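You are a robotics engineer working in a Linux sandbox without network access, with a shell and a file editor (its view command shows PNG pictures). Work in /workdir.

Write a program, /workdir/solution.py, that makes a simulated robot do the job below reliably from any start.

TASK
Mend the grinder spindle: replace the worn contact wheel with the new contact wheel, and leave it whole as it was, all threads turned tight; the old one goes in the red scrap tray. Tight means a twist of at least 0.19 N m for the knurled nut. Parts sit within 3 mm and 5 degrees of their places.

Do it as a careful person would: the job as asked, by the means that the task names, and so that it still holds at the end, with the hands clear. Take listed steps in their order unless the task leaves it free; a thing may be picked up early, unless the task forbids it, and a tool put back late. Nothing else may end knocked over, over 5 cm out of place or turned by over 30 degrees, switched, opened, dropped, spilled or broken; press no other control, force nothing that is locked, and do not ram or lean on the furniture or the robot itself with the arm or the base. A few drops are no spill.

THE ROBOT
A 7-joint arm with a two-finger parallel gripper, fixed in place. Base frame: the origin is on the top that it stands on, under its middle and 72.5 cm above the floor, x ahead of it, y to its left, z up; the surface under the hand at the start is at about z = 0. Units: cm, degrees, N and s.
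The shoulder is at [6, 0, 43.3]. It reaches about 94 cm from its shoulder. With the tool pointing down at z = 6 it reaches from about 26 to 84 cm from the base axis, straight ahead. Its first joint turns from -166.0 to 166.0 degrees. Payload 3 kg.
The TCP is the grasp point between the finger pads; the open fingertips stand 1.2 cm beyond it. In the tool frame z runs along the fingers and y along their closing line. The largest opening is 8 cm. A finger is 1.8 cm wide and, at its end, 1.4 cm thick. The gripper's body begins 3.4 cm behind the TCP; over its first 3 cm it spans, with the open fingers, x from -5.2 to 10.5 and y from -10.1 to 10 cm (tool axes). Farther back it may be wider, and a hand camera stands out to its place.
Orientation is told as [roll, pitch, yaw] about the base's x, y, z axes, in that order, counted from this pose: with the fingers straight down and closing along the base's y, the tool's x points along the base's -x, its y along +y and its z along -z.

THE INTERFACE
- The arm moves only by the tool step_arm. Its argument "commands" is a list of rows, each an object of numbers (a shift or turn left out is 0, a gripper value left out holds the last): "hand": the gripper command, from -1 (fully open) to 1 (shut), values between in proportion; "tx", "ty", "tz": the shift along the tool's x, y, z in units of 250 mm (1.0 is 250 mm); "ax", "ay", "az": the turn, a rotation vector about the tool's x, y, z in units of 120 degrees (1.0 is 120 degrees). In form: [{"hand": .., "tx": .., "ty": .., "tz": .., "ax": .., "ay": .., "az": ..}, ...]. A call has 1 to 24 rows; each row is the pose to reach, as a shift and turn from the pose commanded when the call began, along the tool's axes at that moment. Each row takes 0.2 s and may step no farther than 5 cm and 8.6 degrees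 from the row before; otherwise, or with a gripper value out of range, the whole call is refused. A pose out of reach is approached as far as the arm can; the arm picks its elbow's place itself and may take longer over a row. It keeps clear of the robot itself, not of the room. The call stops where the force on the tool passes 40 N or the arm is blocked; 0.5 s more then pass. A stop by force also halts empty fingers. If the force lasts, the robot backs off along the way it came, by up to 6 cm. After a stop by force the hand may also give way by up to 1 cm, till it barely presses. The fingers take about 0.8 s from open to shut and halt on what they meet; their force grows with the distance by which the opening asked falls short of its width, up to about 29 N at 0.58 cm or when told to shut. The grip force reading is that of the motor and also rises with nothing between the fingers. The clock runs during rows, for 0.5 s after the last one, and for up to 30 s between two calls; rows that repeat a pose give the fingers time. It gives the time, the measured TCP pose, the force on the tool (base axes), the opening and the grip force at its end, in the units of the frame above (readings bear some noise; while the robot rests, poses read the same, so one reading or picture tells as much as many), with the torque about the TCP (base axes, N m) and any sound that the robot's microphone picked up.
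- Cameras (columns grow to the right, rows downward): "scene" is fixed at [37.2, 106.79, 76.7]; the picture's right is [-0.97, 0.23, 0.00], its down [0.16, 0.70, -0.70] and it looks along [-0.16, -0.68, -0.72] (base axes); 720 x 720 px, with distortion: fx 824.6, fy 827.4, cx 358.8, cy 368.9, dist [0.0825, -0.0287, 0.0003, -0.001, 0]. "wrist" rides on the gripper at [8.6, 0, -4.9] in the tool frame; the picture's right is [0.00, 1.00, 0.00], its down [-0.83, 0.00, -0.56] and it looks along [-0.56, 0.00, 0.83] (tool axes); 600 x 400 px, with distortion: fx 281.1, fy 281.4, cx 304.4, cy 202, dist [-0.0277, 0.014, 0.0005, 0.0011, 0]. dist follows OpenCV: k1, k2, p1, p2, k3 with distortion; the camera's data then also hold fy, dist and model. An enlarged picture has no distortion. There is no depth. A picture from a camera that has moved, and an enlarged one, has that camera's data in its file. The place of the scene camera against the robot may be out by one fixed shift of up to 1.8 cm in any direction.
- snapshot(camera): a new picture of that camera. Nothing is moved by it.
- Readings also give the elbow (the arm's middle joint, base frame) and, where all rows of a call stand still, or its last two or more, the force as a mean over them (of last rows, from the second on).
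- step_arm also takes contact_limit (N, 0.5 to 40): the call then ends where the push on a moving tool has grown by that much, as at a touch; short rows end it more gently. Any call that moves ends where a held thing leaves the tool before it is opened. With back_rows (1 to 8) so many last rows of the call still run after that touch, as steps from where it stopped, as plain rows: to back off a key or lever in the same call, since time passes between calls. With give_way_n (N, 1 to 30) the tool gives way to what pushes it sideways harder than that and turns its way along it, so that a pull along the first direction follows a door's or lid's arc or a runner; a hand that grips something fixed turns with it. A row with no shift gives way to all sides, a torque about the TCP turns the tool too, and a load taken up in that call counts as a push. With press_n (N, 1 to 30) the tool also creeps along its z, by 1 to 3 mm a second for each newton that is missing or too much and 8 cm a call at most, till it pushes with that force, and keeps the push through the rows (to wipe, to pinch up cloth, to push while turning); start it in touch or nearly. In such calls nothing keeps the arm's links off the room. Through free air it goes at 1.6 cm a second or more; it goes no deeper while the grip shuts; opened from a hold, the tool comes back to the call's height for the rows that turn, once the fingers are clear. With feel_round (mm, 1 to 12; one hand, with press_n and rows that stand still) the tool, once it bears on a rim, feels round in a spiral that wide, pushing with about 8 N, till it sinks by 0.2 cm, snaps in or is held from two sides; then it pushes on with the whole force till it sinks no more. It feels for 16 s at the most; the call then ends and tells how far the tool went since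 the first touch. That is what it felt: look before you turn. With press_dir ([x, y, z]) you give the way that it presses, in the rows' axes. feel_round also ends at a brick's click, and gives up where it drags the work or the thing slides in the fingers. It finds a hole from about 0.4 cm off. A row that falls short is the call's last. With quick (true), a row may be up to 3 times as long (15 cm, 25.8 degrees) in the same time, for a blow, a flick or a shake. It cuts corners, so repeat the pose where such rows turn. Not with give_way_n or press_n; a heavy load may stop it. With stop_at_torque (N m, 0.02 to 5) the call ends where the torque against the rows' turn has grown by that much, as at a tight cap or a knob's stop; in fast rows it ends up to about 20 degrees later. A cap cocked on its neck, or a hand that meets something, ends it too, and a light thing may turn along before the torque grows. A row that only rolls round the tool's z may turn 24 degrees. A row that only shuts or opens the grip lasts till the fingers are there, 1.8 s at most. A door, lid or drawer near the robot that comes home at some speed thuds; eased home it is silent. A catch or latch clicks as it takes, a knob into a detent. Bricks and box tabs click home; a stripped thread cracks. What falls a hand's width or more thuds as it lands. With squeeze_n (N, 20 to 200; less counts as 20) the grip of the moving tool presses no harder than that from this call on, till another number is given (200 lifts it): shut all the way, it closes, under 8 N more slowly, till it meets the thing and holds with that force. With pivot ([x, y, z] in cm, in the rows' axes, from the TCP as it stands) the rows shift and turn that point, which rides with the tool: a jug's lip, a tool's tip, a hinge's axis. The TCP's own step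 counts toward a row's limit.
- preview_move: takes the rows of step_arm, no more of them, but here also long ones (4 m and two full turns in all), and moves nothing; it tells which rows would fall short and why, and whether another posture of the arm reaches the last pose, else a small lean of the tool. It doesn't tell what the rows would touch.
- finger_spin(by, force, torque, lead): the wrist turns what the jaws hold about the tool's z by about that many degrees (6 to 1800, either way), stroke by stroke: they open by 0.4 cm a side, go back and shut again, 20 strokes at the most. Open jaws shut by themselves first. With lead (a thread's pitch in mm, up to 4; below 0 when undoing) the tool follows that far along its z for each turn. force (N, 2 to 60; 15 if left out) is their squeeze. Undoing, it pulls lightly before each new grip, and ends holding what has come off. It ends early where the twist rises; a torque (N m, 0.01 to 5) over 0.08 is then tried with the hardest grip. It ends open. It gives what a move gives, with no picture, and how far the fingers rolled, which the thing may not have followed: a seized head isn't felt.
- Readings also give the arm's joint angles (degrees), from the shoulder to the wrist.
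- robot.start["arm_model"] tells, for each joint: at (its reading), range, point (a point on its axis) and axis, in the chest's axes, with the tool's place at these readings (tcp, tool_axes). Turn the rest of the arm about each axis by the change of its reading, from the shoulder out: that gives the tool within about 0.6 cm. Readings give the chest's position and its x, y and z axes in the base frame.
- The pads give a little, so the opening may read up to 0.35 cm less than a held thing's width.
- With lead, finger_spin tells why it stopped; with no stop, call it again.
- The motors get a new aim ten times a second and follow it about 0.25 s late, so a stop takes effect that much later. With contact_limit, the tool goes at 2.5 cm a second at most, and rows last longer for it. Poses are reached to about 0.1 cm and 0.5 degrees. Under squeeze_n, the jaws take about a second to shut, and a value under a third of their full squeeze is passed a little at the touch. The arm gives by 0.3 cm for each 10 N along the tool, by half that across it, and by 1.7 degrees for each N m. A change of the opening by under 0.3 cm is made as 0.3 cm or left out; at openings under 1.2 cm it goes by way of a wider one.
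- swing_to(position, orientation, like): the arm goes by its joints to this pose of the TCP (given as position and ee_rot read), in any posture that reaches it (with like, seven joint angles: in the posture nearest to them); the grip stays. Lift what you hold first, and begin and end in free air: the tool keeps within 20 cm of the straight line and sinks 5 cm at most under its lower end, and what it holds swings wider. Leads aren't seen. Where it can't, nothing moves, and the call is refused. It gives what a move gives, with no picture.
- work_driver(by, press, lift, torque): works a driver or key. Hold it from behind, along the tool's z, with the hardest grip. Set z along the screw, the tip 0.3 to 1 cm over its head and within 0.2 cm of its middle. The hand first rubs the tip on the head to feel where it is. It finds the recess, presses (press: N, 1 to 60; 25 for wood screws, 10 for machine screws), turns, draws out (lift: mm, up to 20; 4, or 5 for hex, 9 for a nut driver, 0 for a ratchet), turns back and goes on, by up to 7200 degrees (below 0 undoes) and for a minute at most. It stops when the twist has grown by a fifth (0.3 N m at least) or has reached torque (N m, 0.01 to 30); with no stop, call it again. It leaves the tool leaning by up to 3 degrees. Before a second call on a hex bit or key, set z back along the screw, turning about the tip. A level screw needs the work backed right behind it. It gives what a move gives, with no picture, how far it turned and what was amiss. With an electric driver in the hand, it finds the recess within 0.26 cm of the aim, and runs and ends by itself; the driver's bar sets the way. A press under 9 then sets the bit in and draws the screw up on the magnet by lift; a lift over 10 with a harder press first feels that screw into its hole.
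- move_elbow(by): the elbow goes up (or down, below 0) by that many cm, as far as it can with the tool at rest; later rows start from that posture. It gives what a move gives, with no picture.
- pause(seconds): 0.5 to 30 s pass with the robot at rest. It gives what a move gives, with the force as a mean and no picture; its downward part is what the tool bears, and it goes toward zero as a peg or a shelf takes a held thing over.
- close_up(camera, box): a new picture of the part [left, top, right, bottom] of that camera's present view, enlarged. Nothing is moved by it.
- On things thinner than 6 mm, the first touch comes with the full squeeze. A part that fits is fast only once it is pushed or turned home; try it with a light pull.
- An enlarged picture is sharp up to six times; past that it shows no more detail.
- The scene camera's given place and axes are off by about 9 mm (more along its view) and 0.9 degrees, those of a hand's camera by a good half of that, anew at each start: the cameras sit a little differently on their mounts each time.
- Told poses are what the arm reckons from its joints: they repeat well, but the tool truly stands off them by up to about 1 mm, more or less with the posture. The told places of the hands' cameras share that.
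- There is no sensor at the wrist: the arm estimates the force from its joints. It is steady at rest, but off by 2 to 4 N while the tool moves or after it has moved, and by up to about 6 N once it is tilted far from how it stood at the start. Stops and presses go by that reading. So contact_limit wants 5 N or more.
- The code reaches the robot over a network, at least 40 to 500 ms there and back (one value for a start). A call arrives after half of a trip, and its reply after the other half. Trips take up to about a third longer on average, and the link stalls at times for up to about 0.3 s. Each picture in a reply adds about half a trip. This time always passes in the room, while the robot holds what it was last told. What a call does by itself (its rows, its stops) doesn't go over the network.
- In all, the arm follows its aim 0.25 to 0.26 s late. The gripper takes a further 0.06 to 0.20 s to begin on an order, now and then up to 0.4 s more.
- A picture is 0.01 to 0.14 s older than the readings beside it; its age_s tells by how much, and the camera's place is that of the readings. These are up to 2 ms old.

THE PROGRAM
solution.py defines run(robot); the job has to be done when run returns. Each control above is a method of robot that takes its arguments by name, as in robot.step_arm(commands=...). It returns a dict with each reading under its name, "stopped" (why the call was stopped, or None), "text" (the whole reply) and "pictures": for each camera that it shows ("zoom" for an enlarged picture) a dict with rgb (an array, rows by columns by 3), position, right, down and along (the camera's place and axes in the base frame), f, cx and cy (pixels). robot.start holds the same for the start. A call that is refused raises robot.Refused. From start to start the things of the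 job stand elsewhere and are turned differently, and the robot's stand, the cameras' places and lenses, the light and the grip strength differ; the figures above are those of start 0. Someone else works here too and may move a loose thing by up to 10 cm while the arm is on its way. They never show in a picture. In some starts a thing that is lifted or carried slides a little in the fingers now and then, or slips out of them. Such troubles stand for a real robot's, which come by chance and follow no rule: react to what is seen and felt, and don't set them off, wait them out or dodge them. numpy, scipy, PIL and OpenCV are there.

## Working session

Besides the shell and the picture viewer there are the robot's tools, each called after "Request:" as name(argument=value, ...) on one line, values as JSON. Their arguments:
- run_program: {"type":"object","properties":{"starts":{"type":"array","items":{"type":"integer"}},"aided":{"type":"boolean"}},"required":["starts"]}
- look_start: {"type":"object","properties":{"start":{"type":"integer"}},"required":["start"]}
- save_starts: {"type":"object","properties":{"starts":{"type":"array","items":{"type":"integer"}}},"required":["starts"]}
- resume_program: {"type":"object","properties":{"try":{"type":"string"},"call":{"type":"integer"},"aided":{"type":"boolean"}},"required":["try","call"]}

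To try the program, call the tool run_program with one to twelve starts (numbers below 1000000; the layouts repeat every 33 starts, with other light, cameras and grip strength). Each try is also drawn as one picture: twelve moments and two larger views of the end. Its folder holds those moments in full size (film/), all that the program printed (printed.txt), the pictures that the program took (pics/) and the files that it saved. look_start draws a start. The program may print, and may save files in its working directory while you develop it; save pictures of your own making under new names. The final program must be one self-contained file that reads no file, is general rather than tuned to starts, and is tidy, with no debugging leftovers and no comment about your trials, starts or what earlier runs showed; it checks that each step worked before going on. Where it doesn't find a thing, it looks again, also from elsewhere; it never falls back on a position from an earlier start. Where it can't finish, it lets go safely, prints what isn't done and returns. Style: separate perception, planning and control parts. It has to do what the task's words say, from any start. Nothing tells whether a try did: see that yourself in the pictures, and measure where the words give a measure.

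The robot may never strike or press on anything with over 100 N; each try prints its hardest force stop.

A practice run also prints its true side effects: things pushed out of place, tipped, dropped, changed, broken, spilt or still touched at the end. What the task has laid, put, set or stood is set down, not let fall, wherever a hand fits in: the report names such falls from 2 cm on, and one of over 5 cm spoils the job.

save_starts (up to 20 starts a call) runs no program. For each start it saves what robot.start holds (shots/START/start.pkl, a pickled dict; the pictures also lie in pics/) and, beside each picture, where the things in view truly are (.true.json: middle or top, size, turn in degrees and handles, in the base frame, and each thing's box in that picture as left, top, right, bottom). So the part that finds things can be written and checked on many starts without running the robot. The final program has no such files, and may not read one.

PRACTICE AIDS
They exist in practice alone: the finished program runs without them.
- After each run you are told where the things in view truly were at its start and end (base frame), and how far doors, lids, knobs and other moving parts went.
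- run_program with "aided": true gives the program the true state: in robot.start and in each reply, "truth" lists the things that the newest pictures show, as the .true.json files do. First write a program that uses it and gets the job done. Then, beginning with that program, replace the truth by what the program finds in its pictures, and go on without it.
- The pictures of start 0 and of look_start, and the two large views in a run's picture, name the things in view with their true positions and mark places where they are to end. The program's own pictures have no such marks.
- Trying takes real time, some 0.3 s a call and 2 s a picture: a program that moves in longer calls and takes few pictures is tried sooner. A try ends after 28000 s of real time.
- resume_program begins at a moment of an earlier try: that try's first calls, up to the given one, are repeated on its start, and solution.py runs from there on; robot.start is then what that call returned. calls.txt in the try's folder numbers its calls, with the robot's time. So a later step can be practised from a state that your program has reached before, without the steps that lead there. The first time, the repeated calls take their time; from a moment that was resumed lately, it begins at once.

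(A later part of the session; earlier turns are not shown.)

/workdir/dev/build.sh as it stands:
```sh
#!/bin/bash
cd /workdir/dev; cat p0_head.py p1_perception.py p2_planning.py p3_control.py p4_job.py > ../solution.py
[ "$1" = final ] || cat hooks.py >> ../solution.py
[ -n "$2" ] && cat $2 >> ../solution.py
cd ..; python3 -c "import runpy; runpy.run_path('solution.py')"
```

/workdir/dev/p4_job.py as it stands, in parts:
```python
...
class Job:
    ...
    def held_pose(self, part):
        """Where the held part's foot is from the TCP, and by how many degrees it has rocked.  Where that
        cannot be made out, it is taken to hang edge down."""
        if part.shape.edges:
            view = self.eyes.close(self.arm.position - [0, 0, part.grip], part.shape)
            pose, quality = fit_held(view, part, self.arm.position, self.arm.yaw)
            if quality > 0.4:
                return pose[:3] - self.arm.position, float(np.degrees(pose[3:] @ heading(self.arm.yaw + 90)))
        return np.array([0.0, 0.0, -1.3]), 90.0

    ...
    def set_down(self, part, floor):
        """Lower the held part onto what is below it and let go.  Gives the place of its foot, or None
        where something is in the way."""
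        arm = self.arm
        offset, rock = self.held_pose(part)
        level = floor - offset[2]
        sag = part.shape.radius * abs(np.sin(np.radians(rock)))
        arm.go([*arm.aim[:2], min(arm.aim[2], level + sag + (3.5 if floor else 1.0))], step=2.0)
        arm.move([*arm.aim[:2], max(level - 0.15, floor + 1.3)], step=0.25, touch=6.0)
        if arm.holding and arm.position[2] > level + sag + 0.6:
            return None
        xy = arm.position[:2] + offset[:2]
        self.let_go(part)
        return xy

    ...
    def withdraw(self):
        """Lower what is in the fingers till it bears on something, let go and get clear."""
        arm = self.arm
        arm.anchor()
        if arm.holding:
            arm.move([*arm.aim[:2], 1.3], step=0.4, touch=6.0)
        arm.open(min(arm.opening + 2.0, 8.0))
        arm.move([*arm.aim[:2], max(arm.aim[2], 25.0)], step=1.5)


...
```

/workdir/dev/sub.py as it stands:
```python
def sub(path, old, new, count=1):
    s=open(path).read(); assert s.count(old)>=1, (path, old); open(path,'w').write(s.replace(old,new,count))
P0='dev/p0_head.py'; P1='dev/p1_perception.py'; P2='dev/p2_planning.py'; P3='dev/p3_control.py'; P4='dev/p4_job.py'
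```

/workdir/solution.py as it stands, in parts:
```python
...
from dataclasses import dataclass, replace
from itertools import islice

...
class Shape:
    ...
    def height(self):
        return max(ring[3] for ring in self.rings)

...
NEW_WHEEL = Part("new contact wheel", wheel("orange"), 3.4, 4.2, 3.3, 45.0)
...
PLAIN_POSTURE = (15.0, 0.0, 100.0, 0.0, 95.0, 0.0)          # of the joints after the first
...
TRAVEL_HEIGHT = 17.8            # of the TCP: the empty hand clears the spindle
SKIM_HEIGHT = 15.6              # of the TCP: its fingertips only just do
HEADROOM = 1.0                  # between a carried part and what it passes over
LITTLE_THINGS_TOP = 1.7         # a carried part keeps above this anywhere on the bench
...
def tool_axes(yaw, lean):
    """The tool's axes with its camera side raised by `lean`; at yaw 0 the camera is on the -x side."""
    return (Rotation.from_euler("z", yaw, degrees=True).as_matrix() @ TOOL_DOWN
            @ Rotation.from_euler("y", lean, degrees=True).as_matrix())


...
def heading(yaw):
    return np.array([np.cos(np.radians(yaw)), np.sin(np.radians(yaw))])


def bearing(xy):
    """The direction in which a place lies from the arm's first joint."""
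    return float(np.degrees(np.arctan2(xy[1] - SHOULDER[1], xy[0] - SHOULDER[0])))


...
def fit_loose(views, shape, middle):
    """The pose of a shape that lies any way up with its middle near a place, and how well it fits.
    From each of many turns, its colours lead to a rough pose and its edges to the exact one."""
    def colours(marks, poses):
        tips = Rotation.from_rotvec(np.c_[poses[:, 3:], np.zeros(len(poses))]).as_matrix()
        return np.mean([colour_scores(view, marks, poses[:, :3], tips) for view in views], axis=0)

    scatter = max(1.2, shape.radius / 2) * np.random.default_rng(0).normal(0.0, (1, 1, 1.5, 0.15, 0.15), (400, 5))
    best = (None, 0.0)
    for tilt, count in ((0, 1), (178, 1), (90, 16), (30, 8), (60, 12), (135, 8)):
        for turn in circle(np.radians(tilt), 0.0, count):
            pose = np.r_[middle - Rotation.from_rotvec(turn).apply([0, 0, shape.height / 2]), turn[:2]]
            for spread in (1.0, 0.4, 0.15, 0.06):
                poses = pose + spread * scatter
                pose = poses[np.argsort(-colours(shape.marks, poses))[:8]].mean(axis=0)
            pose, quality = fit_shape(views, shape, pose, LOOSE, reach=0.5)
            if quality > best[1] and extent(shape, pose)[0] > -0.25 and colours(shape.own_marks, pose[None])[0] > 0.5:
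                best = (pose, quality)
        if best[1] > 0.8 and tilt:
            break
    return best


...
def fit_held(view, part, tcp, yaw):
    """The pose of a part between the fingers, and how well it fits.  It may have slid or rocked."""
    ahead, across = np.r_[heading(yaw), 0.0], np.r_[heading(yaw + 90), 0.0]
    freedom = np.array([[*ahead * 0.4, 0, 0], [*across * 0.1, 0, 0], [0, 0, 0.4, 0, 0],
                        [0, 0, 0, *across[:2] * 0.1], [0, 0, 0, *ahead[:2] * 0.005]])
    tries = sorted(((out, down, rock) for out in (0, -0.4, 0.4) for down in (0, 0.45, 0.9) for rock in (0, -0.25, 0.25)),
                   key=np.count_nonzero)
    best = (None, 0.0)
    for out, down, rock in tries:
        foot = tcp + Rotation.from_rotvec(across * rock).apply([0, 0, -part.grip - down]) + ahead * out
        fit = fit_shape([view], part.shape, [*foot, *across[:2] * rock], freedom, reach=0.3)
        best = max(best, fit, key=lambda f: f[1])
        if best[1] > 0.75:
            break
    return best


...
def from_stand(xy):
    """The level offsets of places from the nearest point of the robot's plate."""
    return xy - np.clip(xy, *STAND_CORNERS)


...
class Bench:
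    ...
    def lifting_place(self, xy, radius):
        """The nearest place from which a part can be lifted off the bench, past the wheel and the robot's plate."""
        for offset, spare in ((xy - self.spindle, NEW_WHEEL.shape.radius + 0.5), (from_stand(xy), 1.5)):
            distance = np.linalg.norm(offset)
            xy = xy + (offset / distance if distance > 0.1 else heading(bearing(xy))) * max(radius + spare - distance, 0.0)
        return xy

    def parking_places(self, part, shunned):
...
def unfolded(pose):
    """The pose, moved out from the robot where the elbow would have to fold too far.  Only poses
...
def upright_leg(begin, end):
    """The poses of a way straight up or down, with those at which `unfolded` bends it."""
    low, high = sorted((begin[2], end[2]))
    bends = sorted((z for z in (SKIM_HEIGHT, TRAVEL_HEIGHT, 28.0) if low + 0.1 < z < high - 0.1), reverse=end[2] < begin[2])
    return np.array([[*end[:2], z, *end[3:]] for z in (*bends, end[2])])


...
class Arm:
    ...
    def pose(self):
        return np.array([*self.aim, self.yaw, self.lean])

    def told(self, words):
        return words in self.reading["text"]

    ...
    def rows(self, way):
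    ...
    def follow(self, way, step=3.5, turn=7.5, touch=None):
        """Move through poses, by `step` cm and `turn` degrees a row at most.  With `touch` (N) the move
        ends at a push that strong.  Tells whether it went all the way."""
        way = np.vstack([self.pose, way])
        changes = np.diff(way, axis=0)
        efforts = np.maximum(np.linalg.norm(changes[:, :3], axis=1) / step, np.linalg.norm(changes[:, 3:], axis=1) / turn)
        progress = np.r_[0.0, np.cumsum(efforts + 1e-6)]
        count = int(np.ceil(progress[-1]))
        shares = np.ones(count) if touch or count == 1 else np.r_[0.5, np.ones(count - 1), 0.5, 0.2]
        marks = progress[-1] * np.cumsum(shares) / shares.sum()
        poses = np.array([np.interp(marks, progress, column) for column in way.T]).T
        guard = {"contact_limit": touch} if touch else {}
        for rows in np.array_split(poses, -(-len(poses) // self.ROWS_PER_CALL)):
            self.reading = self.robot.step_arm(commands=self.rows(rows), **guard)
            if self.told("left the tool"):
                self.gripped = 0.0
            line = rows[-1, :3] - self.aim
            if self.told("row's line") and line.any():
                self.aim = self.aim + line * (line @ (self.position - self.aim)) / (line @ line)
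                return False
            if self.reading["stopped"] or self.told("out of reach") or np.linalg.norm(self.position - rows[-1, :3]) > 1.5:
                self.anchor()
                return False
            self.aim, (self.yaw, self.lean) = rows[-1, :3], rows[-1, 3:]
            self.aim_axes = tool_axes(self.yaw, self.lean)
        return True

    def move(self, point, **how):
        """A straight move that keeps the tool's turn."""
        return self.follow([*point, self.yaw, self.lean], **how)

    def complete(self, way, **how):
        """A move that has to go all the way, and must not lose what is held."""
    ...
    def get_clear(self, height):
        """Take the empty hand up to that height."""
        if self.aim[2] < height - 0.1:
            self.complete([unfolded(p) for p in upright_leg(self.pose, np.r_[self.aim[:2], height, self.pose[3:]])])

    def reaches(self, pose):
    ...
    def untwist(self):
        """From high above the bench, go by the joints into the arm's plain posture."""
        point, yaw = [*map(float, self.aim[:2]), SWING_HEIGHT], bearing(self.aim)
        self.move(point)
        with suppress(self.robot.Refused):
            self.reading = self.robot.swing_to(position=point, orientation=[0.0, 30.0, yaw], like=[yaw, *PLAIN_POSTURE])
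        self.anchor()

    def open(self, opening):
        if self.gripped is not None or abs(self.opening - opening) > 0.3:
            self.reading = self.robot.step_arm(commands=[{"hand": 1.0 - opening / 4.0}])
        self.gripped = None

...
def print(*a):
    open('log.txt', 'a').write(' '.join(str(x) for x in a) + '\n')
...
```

Request:
run_program(starts=[6,8,10,13,16,24,28,30], aided=true)

```text
start 6: the program ran to its end; ended at 770 s after 351 calls; force stops 1, the hardest at 40 N; side effects: none; picture: runs/047_start6/film.png
truly, at the start (base frame, cm): new contact wheel middle [44.2, 8.6, 2.0], turned 134.0 degrees; clamp flange middle [46.8, -9.8, 8.0], turned 135.0 degrees; spacer sleeve middle [46.8, -9.8, 9.3], turned 135.0 degrees; knurled nut middle [46.8, -9.8, 10.9], turned 135.0 degrees; thread cap middle [46.8, -9.8, 13.1], turned 135.0 degrees; worn contact wheel middle [46.8, -9.8, 5.4], turned 135.0 degrees; red scrap tray top [65.9, -33.1, 0.4], turned 135.0 degrees; leaflet middle [23.6, -35.6, 13.3], turned 134.0 degrees
truly, at the end (base frame, cm): new contact wheel middle [46.8, -9.8, 5.4], turned 178.0 degrees; clamp flange middle [66.9, 4.2, 0.6], turned -108.0 degrees; spacer sleeve middle [58.8, 10.2, 0.7], turned 160.0 degrees; knurled nut middle [64.8, -5.8, 0.8], turned -51.0 degrees; thread cap middle [58.8, 0.2, 1.0], turned 149.0 degrees; leaflet middle [23.6, -35.6, 13.3], turned 134.0 degrees; red scrap tray middle [65.9, -33.1, 1.5], turned 135.0 degrees
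DROP ('worn contact wheel', 'scrap') r 25.7 -> r 26.0 z 3.8 tilt 13
DROP ('new contact wheel', 'install') r 6.7 -> r 7.8 z 3.8 tilt 18
LEFT 0 []

start 8: the program ran to its end; ended at 482 s after 203 calls; force stops 0; side effects: wheel worn was dropped, not set down; picture: runs/047_start8/film.png
truly, at the start (base frame, cm): new contact wheel middle [23.0, -6.5, 2.0], turned 157.0 degrees; clamp flange middle [43.3, -13.3, 8.0], turned 135.0 degrees; spacer sleeve middle [43.3, -13.3, 9.3], turned 135.0 degrees; knurled nut middle [43.3, -13.3, 10.9], turned 135.0 degrees; thread cap middle [43.3, -13.3, 13.1], turned 135.0 degrees; worn contact wheel middle [43.3, -13.3, 5.4], turned 135.0 degrees; red scrap tray top [62.4, -36.6, 0.4], turned 135.0 degrees; leaflet middle [35.4, -44.7, 13.3], turned 143.0 degrees
truly, at the end (base frame, cm): 
DROP ('worn contact wheel', 'scrap') r 4.3 -> unseen
LEFT 2 ['Stopped: the worn contact wheel is nowhere to be seen. Not done: scrap the worn contact wheel, install the new']

start 10: the program ran to its end; ended at 729 s after 351 calls; force stops 0; side effects: none; picture: runs/047_start10/film.png
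truly, at the start (base frame, cm): new contact wheel middle [25.3, 5.9, 2.0], turned -175.0 degrees; clamp flange middle [45.0, 6.2, 8.0], turned 180.0 degrees; spacer sleeve middle [45.0, 6.2, 9.3], turned 180.0 degrees; knurled nut middle [45.0, 6.2, 10.9], turned 180.0 degrees; thread cap middle [45.0, 6.2, 13.1], turned 180.0 degrees; worn contact wheel middle [45.0, 6.2, 5.4], turned 180.0 degrees; red scrap tray top [75.0, 3.2, 0.4], turned 180.0 degrees; leaflet middle [62.5, -19.7, 13.3], turned -174.0 degrees
truly, at the end (base frame, cm): new contact wheel middle [45.0, 6.2, 5.4], turned 176.0 degrees; clamp flange middle [55.0, 28.2, 0.6], turned -159.0 degrees; spacer sleeve middle [59.0, 18.2, 0.7], turned -170.0 degrees; knurled nut middle [43.0, 24.2, 0.8], turned -162.0 degrees; thread cap middle [51.0, 20.1, 1.0], turned -165.0 degrees; worn contact wheel middle [75.3, 3.1, 2.4], turned -13.0 degrees; red scrap tray top [75.2, 3.2, 0.4], turned -180.0 degrees; leaflet middle [62.5, -19.7, 13.3], turned -174.0 degrees; red scrap tray middle [75.2, 3.2, 1.5], turned -180.0 degrees
DROP ('worn contact wheel', 'scrap') r 19.8 -> r 19.8 z 4.9 tilt 4
DROP ('new contact wheel', 'install') r 8.3 -> r 7.7 z 3.8 tilt 18
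LEFT 0 []

start 13: the program ran to its end; ended at 766 s after 367 calls; force stops 1, the hardest at 40 N; side effects: none; picture: runs/047_start13/film.png
truly, at the start (base frame, cm): new contact wheel middle [5.5, 33.5, 2.0], turned -139.0 degrees; clamp flange middle [20.3, 43.3, 8.0], turned -135.0 degrees; spacer sleeve middle [20.3, 43.3, 9.3], turned -135.0 degrees; knurled nut middle [20.3, 43.3, 10.9], turned -135.0 degrees; thread cap middle [20.3, 43.3, 13.1], turned -135.0 degrees; worn contact wheel middle [20.3, 43.3, 5.4], turned -135.0 degrees; red scrap tray top [43.7, 62.4, 0.4], turned -135.0 degrees
truly, at the end (base frame, cm): new contact wheel middle [20.3, 43.2, 5.4], turned -114.0 degrees; clamp flange middle [2.4, 59.3, 0.6], turned -113.0 degrees; spacer sleeve middle [16.2, 61.3, 0.7], turned -146.0 degrees; knurled nut middle [2.3, 49.5, 0.8], turned -156.0 degrees; thread cap middle [10.3, 55.4, 1.0], turned -121.0 degrees; worn contact wheel middle [43.7, 62.3, 2.4], turned 45.0 degrees; red scrap tray top [43.7, 62.4, 0.4], turned -135.0 degrees; leaflet middle [44.3, 25.5, 13.3], turned -140.0 degrees; red scrap tray middle [43.7, 62.4, 1.5], turned -135.0 degrees
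DROP ('worn contact wheel', 'scrap') r 27.7 -> r 27.9 z 2.4 tilt 0
DROP ('new contact wheel', 'install') r 5.9 -> r 7.7 z 3.9 tilt 18
LEFT 0 []

start 16: the program ran to its end; ended at 751 s after 360 calls; force stops 0; side effects: none; picture: runs/047_start16/film.png
truly, at the start (base frame, cm): new contact wheel middle [26.9, 7.7, 2.0], turned -112.0 degrees; clamp flange middle [34.5, 29.1, 8.0], turned -135.0 degrees; spacer sleeve middle [34.5, 29.1, 9.3], turned -135.0 degrees; knurled nut middle [34.5, 29.1, 10.9], turned -135.0 degrees; thread cap middle [34.5, 29.1, 13.1], turned -135.0 degrees; worn contact wheel middle [34.5, 29.1, 5.4], turned -135.0 degrees; red scrap tray top [57.8, 48.2, 0.4], turned -135.0 degrees; leaflet middle [64.9, 9.9, 13.3], turned -137.0 degrees
truly, at the end (base frame, cm): new contact wheel middle [34.5, 29.1, 5.4], turned -126.0 degrees; clamp flange middle [26.4, 53.3, 0.6], turned -112.0 degrees; spacer sleeve middle [16.3, 35.3, 0.7], turned -107.0 degrees; knurled nut middle [22.5, 43.2, 0.8], turned 54.0 degrees; thread cap middle [30.4, 45.2, 1.0], turned -120.0 degrees; worn contact wheel middle [57.7, 48.2, 2.4], turned -32.0 degrees; red scrap tray top [57.9, 48.3, 0.4], turned -135.0 degrees; red scrap tray middle [57.9, 48.3, 1.5], turned -135.0 degrees; leaflet middle [64.9, 9.9, 13.3], turned -137.0 degrees
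DROP ('worn contact wheel', 'scrap') r 7.9 -> r 10.4 z 2.5 tilt 4
DROP ('new contact wheel', 'install') r 4.8 -> r 6.5 z 6.3 tilt 51
LEFT 0 []

start 24: the program ran to its end; ended at 785 s after 348 calls; force stops 0; side effects: none; picture: runs/047_start24/film.png
truly, at the start (base frame, cm): new contact wheel middle [6.0, 33.9, 2.0], turned -129.0 degrees; clamp flange middle [20.4, 43.3, 8.0], turned -135.0 degrees; spacer sleeve middle [20.4, 43.3, 9.3], turned -135.0 degrees; knurled nut middle [20.4, 43.3, 10.9], turned -135.0 degrees; thread cap middle [20.4, 43.3, 13.1], turned -135.0 degrees; worn contact wheel middle [20.4, 43.3, 5.4], turned -135.0 degrees; red scrap tray top [43.7, 62.4, 0.4], turned -135.0 degrees; leaflet middle [42.8, 25.6, 13.3], turned -133.0 degrees; red scrap tray middle [43.7, 62.4, 1.5], turned -135.0 degrees
truly, at the end (base frame, cm): new contact wheel middle [20.4, 43.2, 5.4], turned -97.0 degrees; clamp flange middle [6.3, 63.3, 0.6], turned -17.0 degrees; spacer sleeve middle [2.3, 49.4, 0.7], turned -103.0 degrees; knurled nut middle [16.4, 61.2, 0.8], turned -126.0 degrees; thread cap middle [10.4, 55.3, 1.0], turned -121.0 degrees; worn contact wheel middle [43.4, 62.1, 2.4], turned 52.0 degrees; red scrap tray top [43.7, 62.3, 0.4], turned -135.0 degrees; leaflet middle [42.8, 25.6, 13.3], turned -133.0 degrees; red scrap tray middle [43.7, 62.3, 1.5], turned -135.0 degrees
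DROP ('worn contact wheel', 'scrap') r 24.9 -> r 25.2 z 4.0 tilt 14
DROP ('new contact wheel', 'install') r 7.4 -> r 7.9 z 3.8 tilt 18
LEFT 0 []

start 28: the program ran to its end; ended at 530 s after 200 calls; force stops 0; side effects: none; picture: runs/047_start28/film.png
truly, at the start (base frame, cm): new contact wheel middle [18.6, -20.8, 2.0], turned 121.0 degrees; clamp flange middle [36.2, -27.4, 8.0], turned 135.0 degrees; spacer sleeve middle [36.2, -27.4, 9.3], turned 135.0 degrees; knurled nut middle [36.2, -27.4, 10.9], turned 135.0 degrees; thread cap middle [36.2, -27.4, 13.1], turned 135.0 degrees; worn contact wheel middle [36.2, -27.4, 5.4], turned 135.0 degrees; red scrap tray top [55.3, -50.8, 0.4], turned 135.0 degrees; leaflet middle [22.0, -59.2, 13.3], turned 145.0 degrees
truly, at the end (base frame, cm): seat ring middle [36.2, -27.5, 2.9], turned 135.0 degrees; new contact wheel middle [18.6, -20.8, 2.0], turned 121.0 degrees; clamp flange middle [58.2, -19.4, 0.6], turned 157.0 degrees; spacer sleeve middle [50.3, -13.5, 0.7], turned 160.0 degrees; knurled nut middle [42.1, -9.3, 0.8], turned 151.0 degrees; thread cap middle [50.2, -23.4, 1.0], turned 149.0 degrees; worn contact wheel middle [38.2, 2.6, 2.0], turned -80.0 degrees; red scrap tray top [55.3, -50.8, 0.4], turned 135.0 degrees
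DROP ('worn contact wheel', 'scrap') r 4.3 -> r 5.4 z 6.6 tilt 61
LEFT 2 ['Stopped: the worn contact wheel could not be handled. Not done: scrap the worn contact wheel, install the new ']

start 30: the program ran to its end; ended at 710 s after 306 calls; force stops 0; side effects: none; picture: runs/047_start30/film.png
truly, at the start (base frame, cm): new contact wheel middle [26.2, 12.7, 2.0], turned 146.0 degrees; clamp flange middle [45.0, 16.2, 8.0], turned 180.0 degrees; spacer sleeve middle [45.0, 16.2, 9.3], turned 180.0 degrees; knurled nut middle [45.0, 16.2, 10.9], turned 180.0 degrees; thread cap middle [45.0, 16.2, 13.1], turned 180.0 degrees; worn contact wheel middle [45.0, 16.2, 5.4], turned 180.0 degrees; red scrap tray top [75.0, 13.2, 0.4], turned 180.0 degrees; leaflet middle [59.4, -15.8, 13.3], turned 166.0 degrees; red scrap tray middle [75.0, 13.2, 1.5], turned 180.0 degrees
truly, at the end (base frame, cm): new contact wheel middle [45.0, 16.2, 5.4], turned 48.0 degrees; clamp flange middle [27.1, 30.2, 0.6], turned -147.0 degrees; spacer sleeve middle [55.0, 32.2, 0.7], turned -169.0 degrees; knurled nut middle [39.0, 34.3, 0.8], turned 31.0 degrees; thread cap middle [47.1, 32.2, 1.0], turned -165.0 degrees; worn contact wheel middle [75.1, 13.1, 2.4], turned -7.0 degrees; red scrap tray top [75.0, 13.2, 0.4], turned 180.0 degrees; leaflet middle [59.4, -15.8, 13.3], turned 166.0 degrees; red scrap tray middle [75.0, 13.2, 1.5], turned 180.0 degrees
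DROP ('worn contact wheel', 'scrap') r 20.6 -> r 20.5 z 5.0 tilt 2
DROP ('new contact wheel', 'install') r 6.8 -> r 14.4 z 2.0 tilt 0
LEFT 0 []
```

```bash
cd /workdir && for s in 28; do echo == $s; sed -n "/DROP ('worn/,\$p" runs/047_start$s/log.txt | cut -c1-220 | head -34; done; for s in 6 13; do echo == $s; grep -B4 -A4 "passed its limit" runs/047_start$s/log.txt | cut -c1-220; done; sed -n "/DROP ('worn/,\$p" runs/047_start8/log.txt | cut -c1-220 | head -14; grep -E "scrap|set_down\(worn|seek_tray|tray" runs/047_start6/log.txt | cut -c1-160
```

```text
== 28
DROP ('worn contact wheel', 'scrap') r 4.3 -> r 5.4 z 6.6 tilt 61
worn contact wheel: it slipped out of the fingers
 431.2 height_on_spindle(worn contact wheel) -> None @[ 36.25 -27.41  17.77] w6.37 q0.16 v24 TRUE [39.7, -31.6] z-1.3 tilt 61
 460.7 look_round(worn contact wheel,[ 41.48 -33.26   0.  ]) -> (.,.,.) @[ 41.49 -33.22  17.84] w7.99 q0.16 v28
   loose [ 41.48 -33.26   2.  ] 3 [ 38.51 -30.27   5.63   0.79   0.73] q 0.89 tilt 61
 460.7 locate(worn contact wheel) -> [ 38.51 -30.27   5.63   0.79   0.73] @[ 41.49 -33.22  17.84] w7.99 q0.89 v28 TRUE [39.7, -31.6] z-1.3 tilt 61
   odd 0 [ 40.47 -32.4    7.2  -48.22  30.  ] turn -5 width 4.2 reach 7.3 lean -30.0
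 487.0 grasp_loose(worn contact wheel,[ 40.47 -32.4   -0.09]) -> None @[ 40.43 -32.37   7.25] w4.06 q0.89 v28
 502.6 is_bare([38.25  2.61],9.00) -> True @[38.26  2.61  9.99] w4.06 q0.89 v29
 502.6 held_pose(worn contact wheel) -> ([ 0.   0.  -1.3],90.00) @[38.26  2.61  9.99] w4.06 q0.89 v29 TRUE [38.3, 2.6] z6.5 tilt 2
   [touch [38.21, 2.57, 3.28] F[2.6, 0.7, -6.6] ]
 517.5 set_down(worn contact wheel,0.00) -> [38.21  2.57] @[38.18  2.69 17.83] w5.35 q0.89 v29
 517.5 park(worn contact wheel) -> [38.21  2.57] @[38.18  2.69 17.83] w5.35 q0.89 v29
   [step_arm 519.7 [38.29, 2.71, 20.4] F[1.5, -0.2, -2.4] w5.35 roll None  ["out of reach, approached as far as the arm can: row 2 (row 2: the arm would meet the robot's body; short by 2.1 cm and 0.0 degrees)"]]
 519.7 recover(worn contact wheel) !! the arm did not get there (out of reach)
worn contact wheel: the arm did not get there (out of reach)
   [step_arm 522.0 [38.29, 2.71, 20.38] F[1.7, -0.2, -2.5] w6.34 roll None  ["out of reach, approached as far as the arm can: row 1 (row 1: the arm would meet the robot's body; short by 1.6 cm and 0.0 degrees)"]]
 522.0 recover(worn contact wheel) !! the arm did not get there (out of reach)
worn contact wheel: the arm did not get there (out of reach)
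   [step_arm 523.1 [38.29, 2.71, 20.38] F[1.5, -0.2, -2.4] w6.34 roll None  ["out of reach, approached as far as the arm can: row 1 (row 1: the arm would meet the robot's body; short by 1.6 cm and 0.0 degrees)"]]
 523.1 recover(worn contact wheel) !! the arm did not get there (out of reach)
worn contact wheel: the arm did not get there (out of reach)
   [step_arm 524.2 [38.29, 2.71, 20.38] F[1.6, -0.2, -2.5] w6.34 roll None  ["out of reach, approached as far as the arm can: row 1 (row 1: the arm would meet the robot's body; short by 1.6 cm and 0.0 degrees)"]]
 524.2 recover(worn contact wheel) !! the arm did not get there (out of reach)
worn contact wheel: the arm did not get there (out of reach)
   [step_arm 525.2 [38.29, 2.71, 20.38] F[1.7, -0.2, -2.5] w6.34 roll None  ["out of reach, approached as far as the arm can: row 1 (row 1: the arm would meet the robot's body; short by 1.6 cm and 0.0 degrees)"]]
 525.2 recover(worn contact wheel) !! the arm did not get there (out of reach)
worn contact wheel: the arm did not get there (out of reach)
   [step_arm 526.2 [38.29, 2.71, 20.38] F[1.5, -0.3, -2.5] w6.34 roll None  ["out of reach, approached as far as the arm can: row 1 (row 1: the arm would meet the robot's body; short by 1.6 cm and 0.0 degrees)"]]
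 526.2 recover(worn contact wheel) !! the arm did not get there (out of reach)
worn contact wheel: the arm did not get there (out of reach)
   [step_arm 527.3 [38.29, 2.71, 20.38] F[1.6, -0.2, -2.5] w6.34 roll None  ["out of reach, approached as far as the arm can: row 1 (row 1: the arm would meet the robot's body; short by 1.6 cm and 0.0 degrees)"]]
 527.3 recover(worn contact wheel) !! the arm did not get there (out of reach)
worn contact wheel: the arm did not get there (out of reach)
== 6
  31.6 height_on_spindle(thread cap) -> 12.05 @[46.84 -9.76 17.78] w8.0 q0.96 v10 TRUE [46.8, -9.8] z12.1 tilt 0
   [step_arm 39.4 [46.83, -9.76, 15.43] F[-0.1, 1.2, 0.6] w2.32 roll None  ['heard: pop']]
  45.5 is_bare([58.83  0.22],3.70) -> True @[58.88  0.19  4.12] w2.32 q0.96 v11
  45.5 held_pose(thread cap) -> ([-0.06 -0.03 -1.41],-0.09) @[58.88  0.19  4.12] w2.32 q0.96 v12 TRUE [58.8, 0.2] z2.7 tilt 0
   [step_arm 49.8 [58.74, 0.27, 1.28] F[-0.5, 0.5, 1.1] w4.62 roll None stopped in row 1: the force on the tool passed its limit at 40 N (the  ]
  53.5 set_down(thread cap,0.00) -> [58.81  0.15] @[58.85  0.2  17.74] w4.31 q0.96 v12
  53.5 park(thread cap) -> [58.81  0.15] @[58.85  0.2  17.74] w4.31 q0.96 v12
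--- remove_nut at call 37
  55.8 height_on_spindle(knurled nut) -> 10.05 @[46.87 -9.79 17.8 ] w4.31 q0.98 v13 TRUE [46.8, -9.8] z10.1 tilt 0
== 13
  58.6 set_down(thread cap,0.00) -> [10.28 55.23] @[10.38 55.3  17.82] w4.62 q0.99 v12
  58.6 park(thread cap) -> [10.28 55.23] @[10.38 55.3  17.82] w4.62 q0.99 v12
--- remove_nut at call 46
  61.5 height_on_spindle(knurled nut) -> 9.98 @[20.24 43.26 17.79] w4.62 q0.98 v13 TRUE [20.3, 43.3] z10.1 tilt 0
   [finger_spin 287.2 [20.2, 43.21, 12.29] F[1.2, 1.1, -1.1] w4.09 roll -60.0 the force on the tool passed its limit at 40 N (the readings are from  ]
   [touch [20.21, 43.21, 12.29] F[-0.1, 1.4, -2.3] ]
   [finger_spin 300.3 [20.25, 43.3, 12.72] F[-0.3, 0.4, -2.9] w4.13 roll -110.0 it has come off its thread and is still held ]
 317.5 is_bare([ 2.28 49.3 ],4.60) -> True @[ 2.34 49.34  4.1 ] w4.09 q0.98 v14
 317.5 held_pose(knurled nut) -> ([-0.04  0.04 -1.23],-0.22) @[ 2.34 49.34  4.1 ] w4.09 q0.99 v15 TRUE [2.3, 49.5] z2.9 tilt 0
DROP ('worn contact wheel', 'scrap') r 4.3 -> unseen
worn contact wheel: it slipped out of the fingers
 434.6 height_on_spindle(worn contact wheel) -> None @[ 43.2  -13.29  17.77] w6.37 q0.25 v27 TRUE [46.1, -16.6] z13.8 tilt 0
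 439.7 look_round(worn contact wheel,[ 42.51 -31.15   0.  ]) -> () @[ 46.08 -16.68  33.98] w7.97 q0.25 v28
 460.6 look_round(worn contact wheel,[23.51 -6.15  4.  ]) -> (.,.,.) @[29.71 -8.31 17.84] w7.97 q0.25 v31
   loose [23.51 -6.15  6.  ] 3 None q 0.00 
 475.6 look_round(worn contact wheel,[ 44.01 -50.65   0.  ]) -> () @[ 39.84 -31.44  34.  ] w7.97 q0.68 v33
 480.8 locate(worn contact wheel) !! the worn contact wheel is nowhere to be seen
 480.8 recover(worn contact wheel) !! the worn contact wheel is nowhere to be seen
Stopped: the worn contact wheel is nowhere to be seen. Not done: scrap the worn contact wheel, install the new contact wheel.
   tray None v 9 [[65.9, -33.1, 0.4]]
   tray None v 9 [[65.9, -33.1, 0.4]]
   tray None v 9 [[65.9, -33.1, 0.4]]
   tray [ 63.83 -31.78] v 9 [[65.9, -33.1, 0.4]]
  27.5 seek_tray((.,.,.,.,.)) -> [ 63.83 -31.78] @[46.91 -9.45 18.51] w8.0 q0.91 v9
--- scrap_worn at call 113
   tray [ 65.83 -33.03] v 22 [[65.9, -33.1, 0.4]]
 385.6 seek_tray() -> [ 65.83 -33.03] @[ 56.15 -25.03  34.06] w7.41 q0.96 v22
DROP ('worn contact wheel', 'scrap') r 25.7 -> r 26.0 z 3.8 tilt 13
 504.5 set_down(worn contact wheel,0.00) -> [32.9  22.29] @[33.63 22.9  17.87] w5.42 q1.00 v28
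   tray [ 65.83 -33.03] v 33 [[65.9, -33.1, 0.4]]
 539.4 seek_tray() -> [ 65.83 -33.03] @[ 56.27 -24.71  33.95] w8.0 q1.00 v33
   tray [ 65.83 -33.53] v 35 []
 587.4 set_down(worn contact wheel,0.40) -> [ 65.94 -32.93] @[ 65.75 -32.98  17.83] w6.38 q0.99 v36
   tray [ 65.83 -33.53] v 37 [[65.9, -33.1, 0.4]]
```

```bash
cd /workdir && cat > /tmp/e10.py <<'EOF'
exec(open('dev/sub.py').read())
sub(P3,'''        """Take the empty hand up to that height."""
        if self.aim[2] < height - 0.1:
            self.complete([unfolded(p) for p in upright_leg(self.pose, np.r_[self.aim[:2], height, self.pose[3:]])])
''','''        """Take the empty hand up to that height, and out of any backward lean."""
        if self.aim[2] < height - 0.1:
            leg = upright_leg(self.pose, np.r_[self.aim[:2], height, self.pose[3:]])
            leg[leg[:, 2] > SKIM_HEIGHT, 4] = max(self.lean, 0.0)
            self.complete([unfolded(pose) for pose in leg])
''')
sub(P4,"max(level - 0.15, floor + 1.3)","max(level - 0.15, floor + LOWEST_HEIGHT)")
sub(P4,"arm.move([*arm.aim[:2], 1.3], step=0.4, touch=6.0)","arm.move([*arm.aim[:2], LOWEST_HEIGHT], step=0.4, touch=6.0)")
sub(P4,"return np.array([0.0, 0.0, -1.3]), 90.0","return np.array([0.0, 0.0, -LOWEST_HEIGHT]), 90.0")
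sub(P0,"HEADROOM = ","LOWEST_HEIGHT = 1.4             # of the TCP: its fingertips only just clear the bench\nHEADROOM = ")
EOF
python3 /tmp/e10.py; grep -n "top = self.arm.axes" -B4 -A2 dev/p4_job.py; dev/build.sh final; awk 'length>120{print FILENAME": "FNR": "length}' dev/p*.py; python3 -m pyflakes solution.py 2>&1 | head
```

```text
387-            self.arm.travel([*hand[:2], TRAVEL_HEIGHT, *hand[3:]])
388-            self.grasp_loose(lump, hand[:3] - [0, 0, lump.grip])
389-            self.park(part)
390-            if top is not None:
391:                top = self.arm.axes @ tool_axes(*hand[3:]).T @ sides[0]
392-        raise Setback("it does not stand upright")
393-
dev/p1_perception.py: 283: 121
dev/p2_planning.py: 194: 123
dev/p2_planning.py: 249: 124
dev/p3_control.py: 70: 122
dev/p3_control.py: 85: 122
python3.13: No module named pyflakes
```

```bash
cd /workdir && cat > /tmp/e11.py <<'EOF'
exec(open('dev/sub.py').read())
sub(P4,"top = self.arm.axes @ tool_axes(*hand[3:]).T @ sides[0]","top = tool_axes(self.arm.yaw, lump.lean) @ tool_axes(*hand[3:]).T @ sides[0]")
sub(P1,'''    tries = sorted(((out, down, rock) for out in (0, -0.4, 0.4) for down in (0, 0.45, 0.9) for rock in (0, -0.25, 0.25)),
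                   key=np.count_nonzero)
    best = (None, 0.0)
    for out, down, rock in tries:
''','''    best = (None, 0.0)
    for out, down, rock in sorted(product((0, -0.4, 0.4), (0, 0.45, 0.9), (0, -0.25, 0.25)), key=np.count_nonzero):
''')
sub(P0,"from itertools import islice","from itertools import islice, product")
sub(P2,'''        for offset, spare in ((xy - self.spindle, NEW_WHEEL.shape.radius + 0.5), (from_stand(xy), 1.5)):
            distance = np.linalg.norm(offset)
            xy = xy + (offset / distance if distance > 0.1 else heading(bearing(xy))) * max(radius + spare - distance, 0.0)
''','''        for offset, spare in ((xy - self.spindle, NEW_WHEEL.shape.radius + 0.5), (from_stand(xy), 1.5)):
            distance = np.linalg.norm(offset)
            away = offset / distance if distance > 0.1 else heading(bearing(xy))
            xy = xy + away * max(radius + spare - distance, 0.0)
''')
sub(P2,'''    bends = sorted((z for z in (SKIM_HEIGHT, TRAVEL_HEIGHT, 28.0) if low + 0.1 < z < high - 0.1), reverse=end[2] < begin[2])
    return np.array([[*end[:2], z, *end[3:]] for z in (*bends, end[2])])''','''    bends = [z for z in (SKIM_HEIGHT, TRAVEL_HEIGHT, 28.0) if low + 0.1 < z < high - 0.1]
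    return np.array([[*end[:2], z, *end[3:]] for z in (*sorted(bends, reverse=end[2] < begin[2]), end[2])])''')
sub(P3,'''        changes = np.diff(way, axis=0)
        efforts = np.maximum(np.linalg.norm(changes[:, :3], axis=1) / step, np.linalg.norm(changes[:, 3:], axis=1) / turn)
''','''        shifts, turns = np.hsplit(np.diff(way, axis=0), [3])
        efforts = np.maximum(np.linalg.norm(shifts, axis=1) / step, np.linalg.norm(turns, axis=1) / turn)
''')
sub(P3,'''            if self.reading["stopped"] or self.told("out of reach") or np.linalg.norm(self.position - rows[-1, :3]) > 1.5:
''','''            short = self.told("out of reach") or np.linalg.norm(self.position - rows[-1, :3]) > 1.5
            if self.reading["stopped"] or short:
''')
sub(P3,"        self.reading = self.robot.swing_to(position=point, orientation=[0.0, 30.0, yaw], like=[yaw, *PLAIN_POSTURE])","        self.reading = self.robot.swing_to(position=point, orientation=[0.0, 30.0, yaw], like=[yaw, *PLAIN_POSTURE])")
EOF
python3 /tmp/e11.py; dev/build.sh final; awk 'length>120{print FILENAME": "FNR": "length}' dev/p*.py; python3 - <<'EOF'
import ast,re
src=open('/workdir/solution.py').read(); t=ast.parse(src)
names=[n.name for n in ast.walk(t) if isinstance(n,(ast.FunctionDef,ast.ClassDef))]+[x.id for n in t.body if isinstance(n,ast.Assign) for x in n.targets if isinstance(x,ast.Name)]
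print([n for n in names if len(re.findall(r'\b'+n+r'\b',src))<2])
EOF
dev/build.sh; mkdir -p dev/bak48; cp dev/p*.py dev/bak48/
```

```text
['run', '__add__']
```

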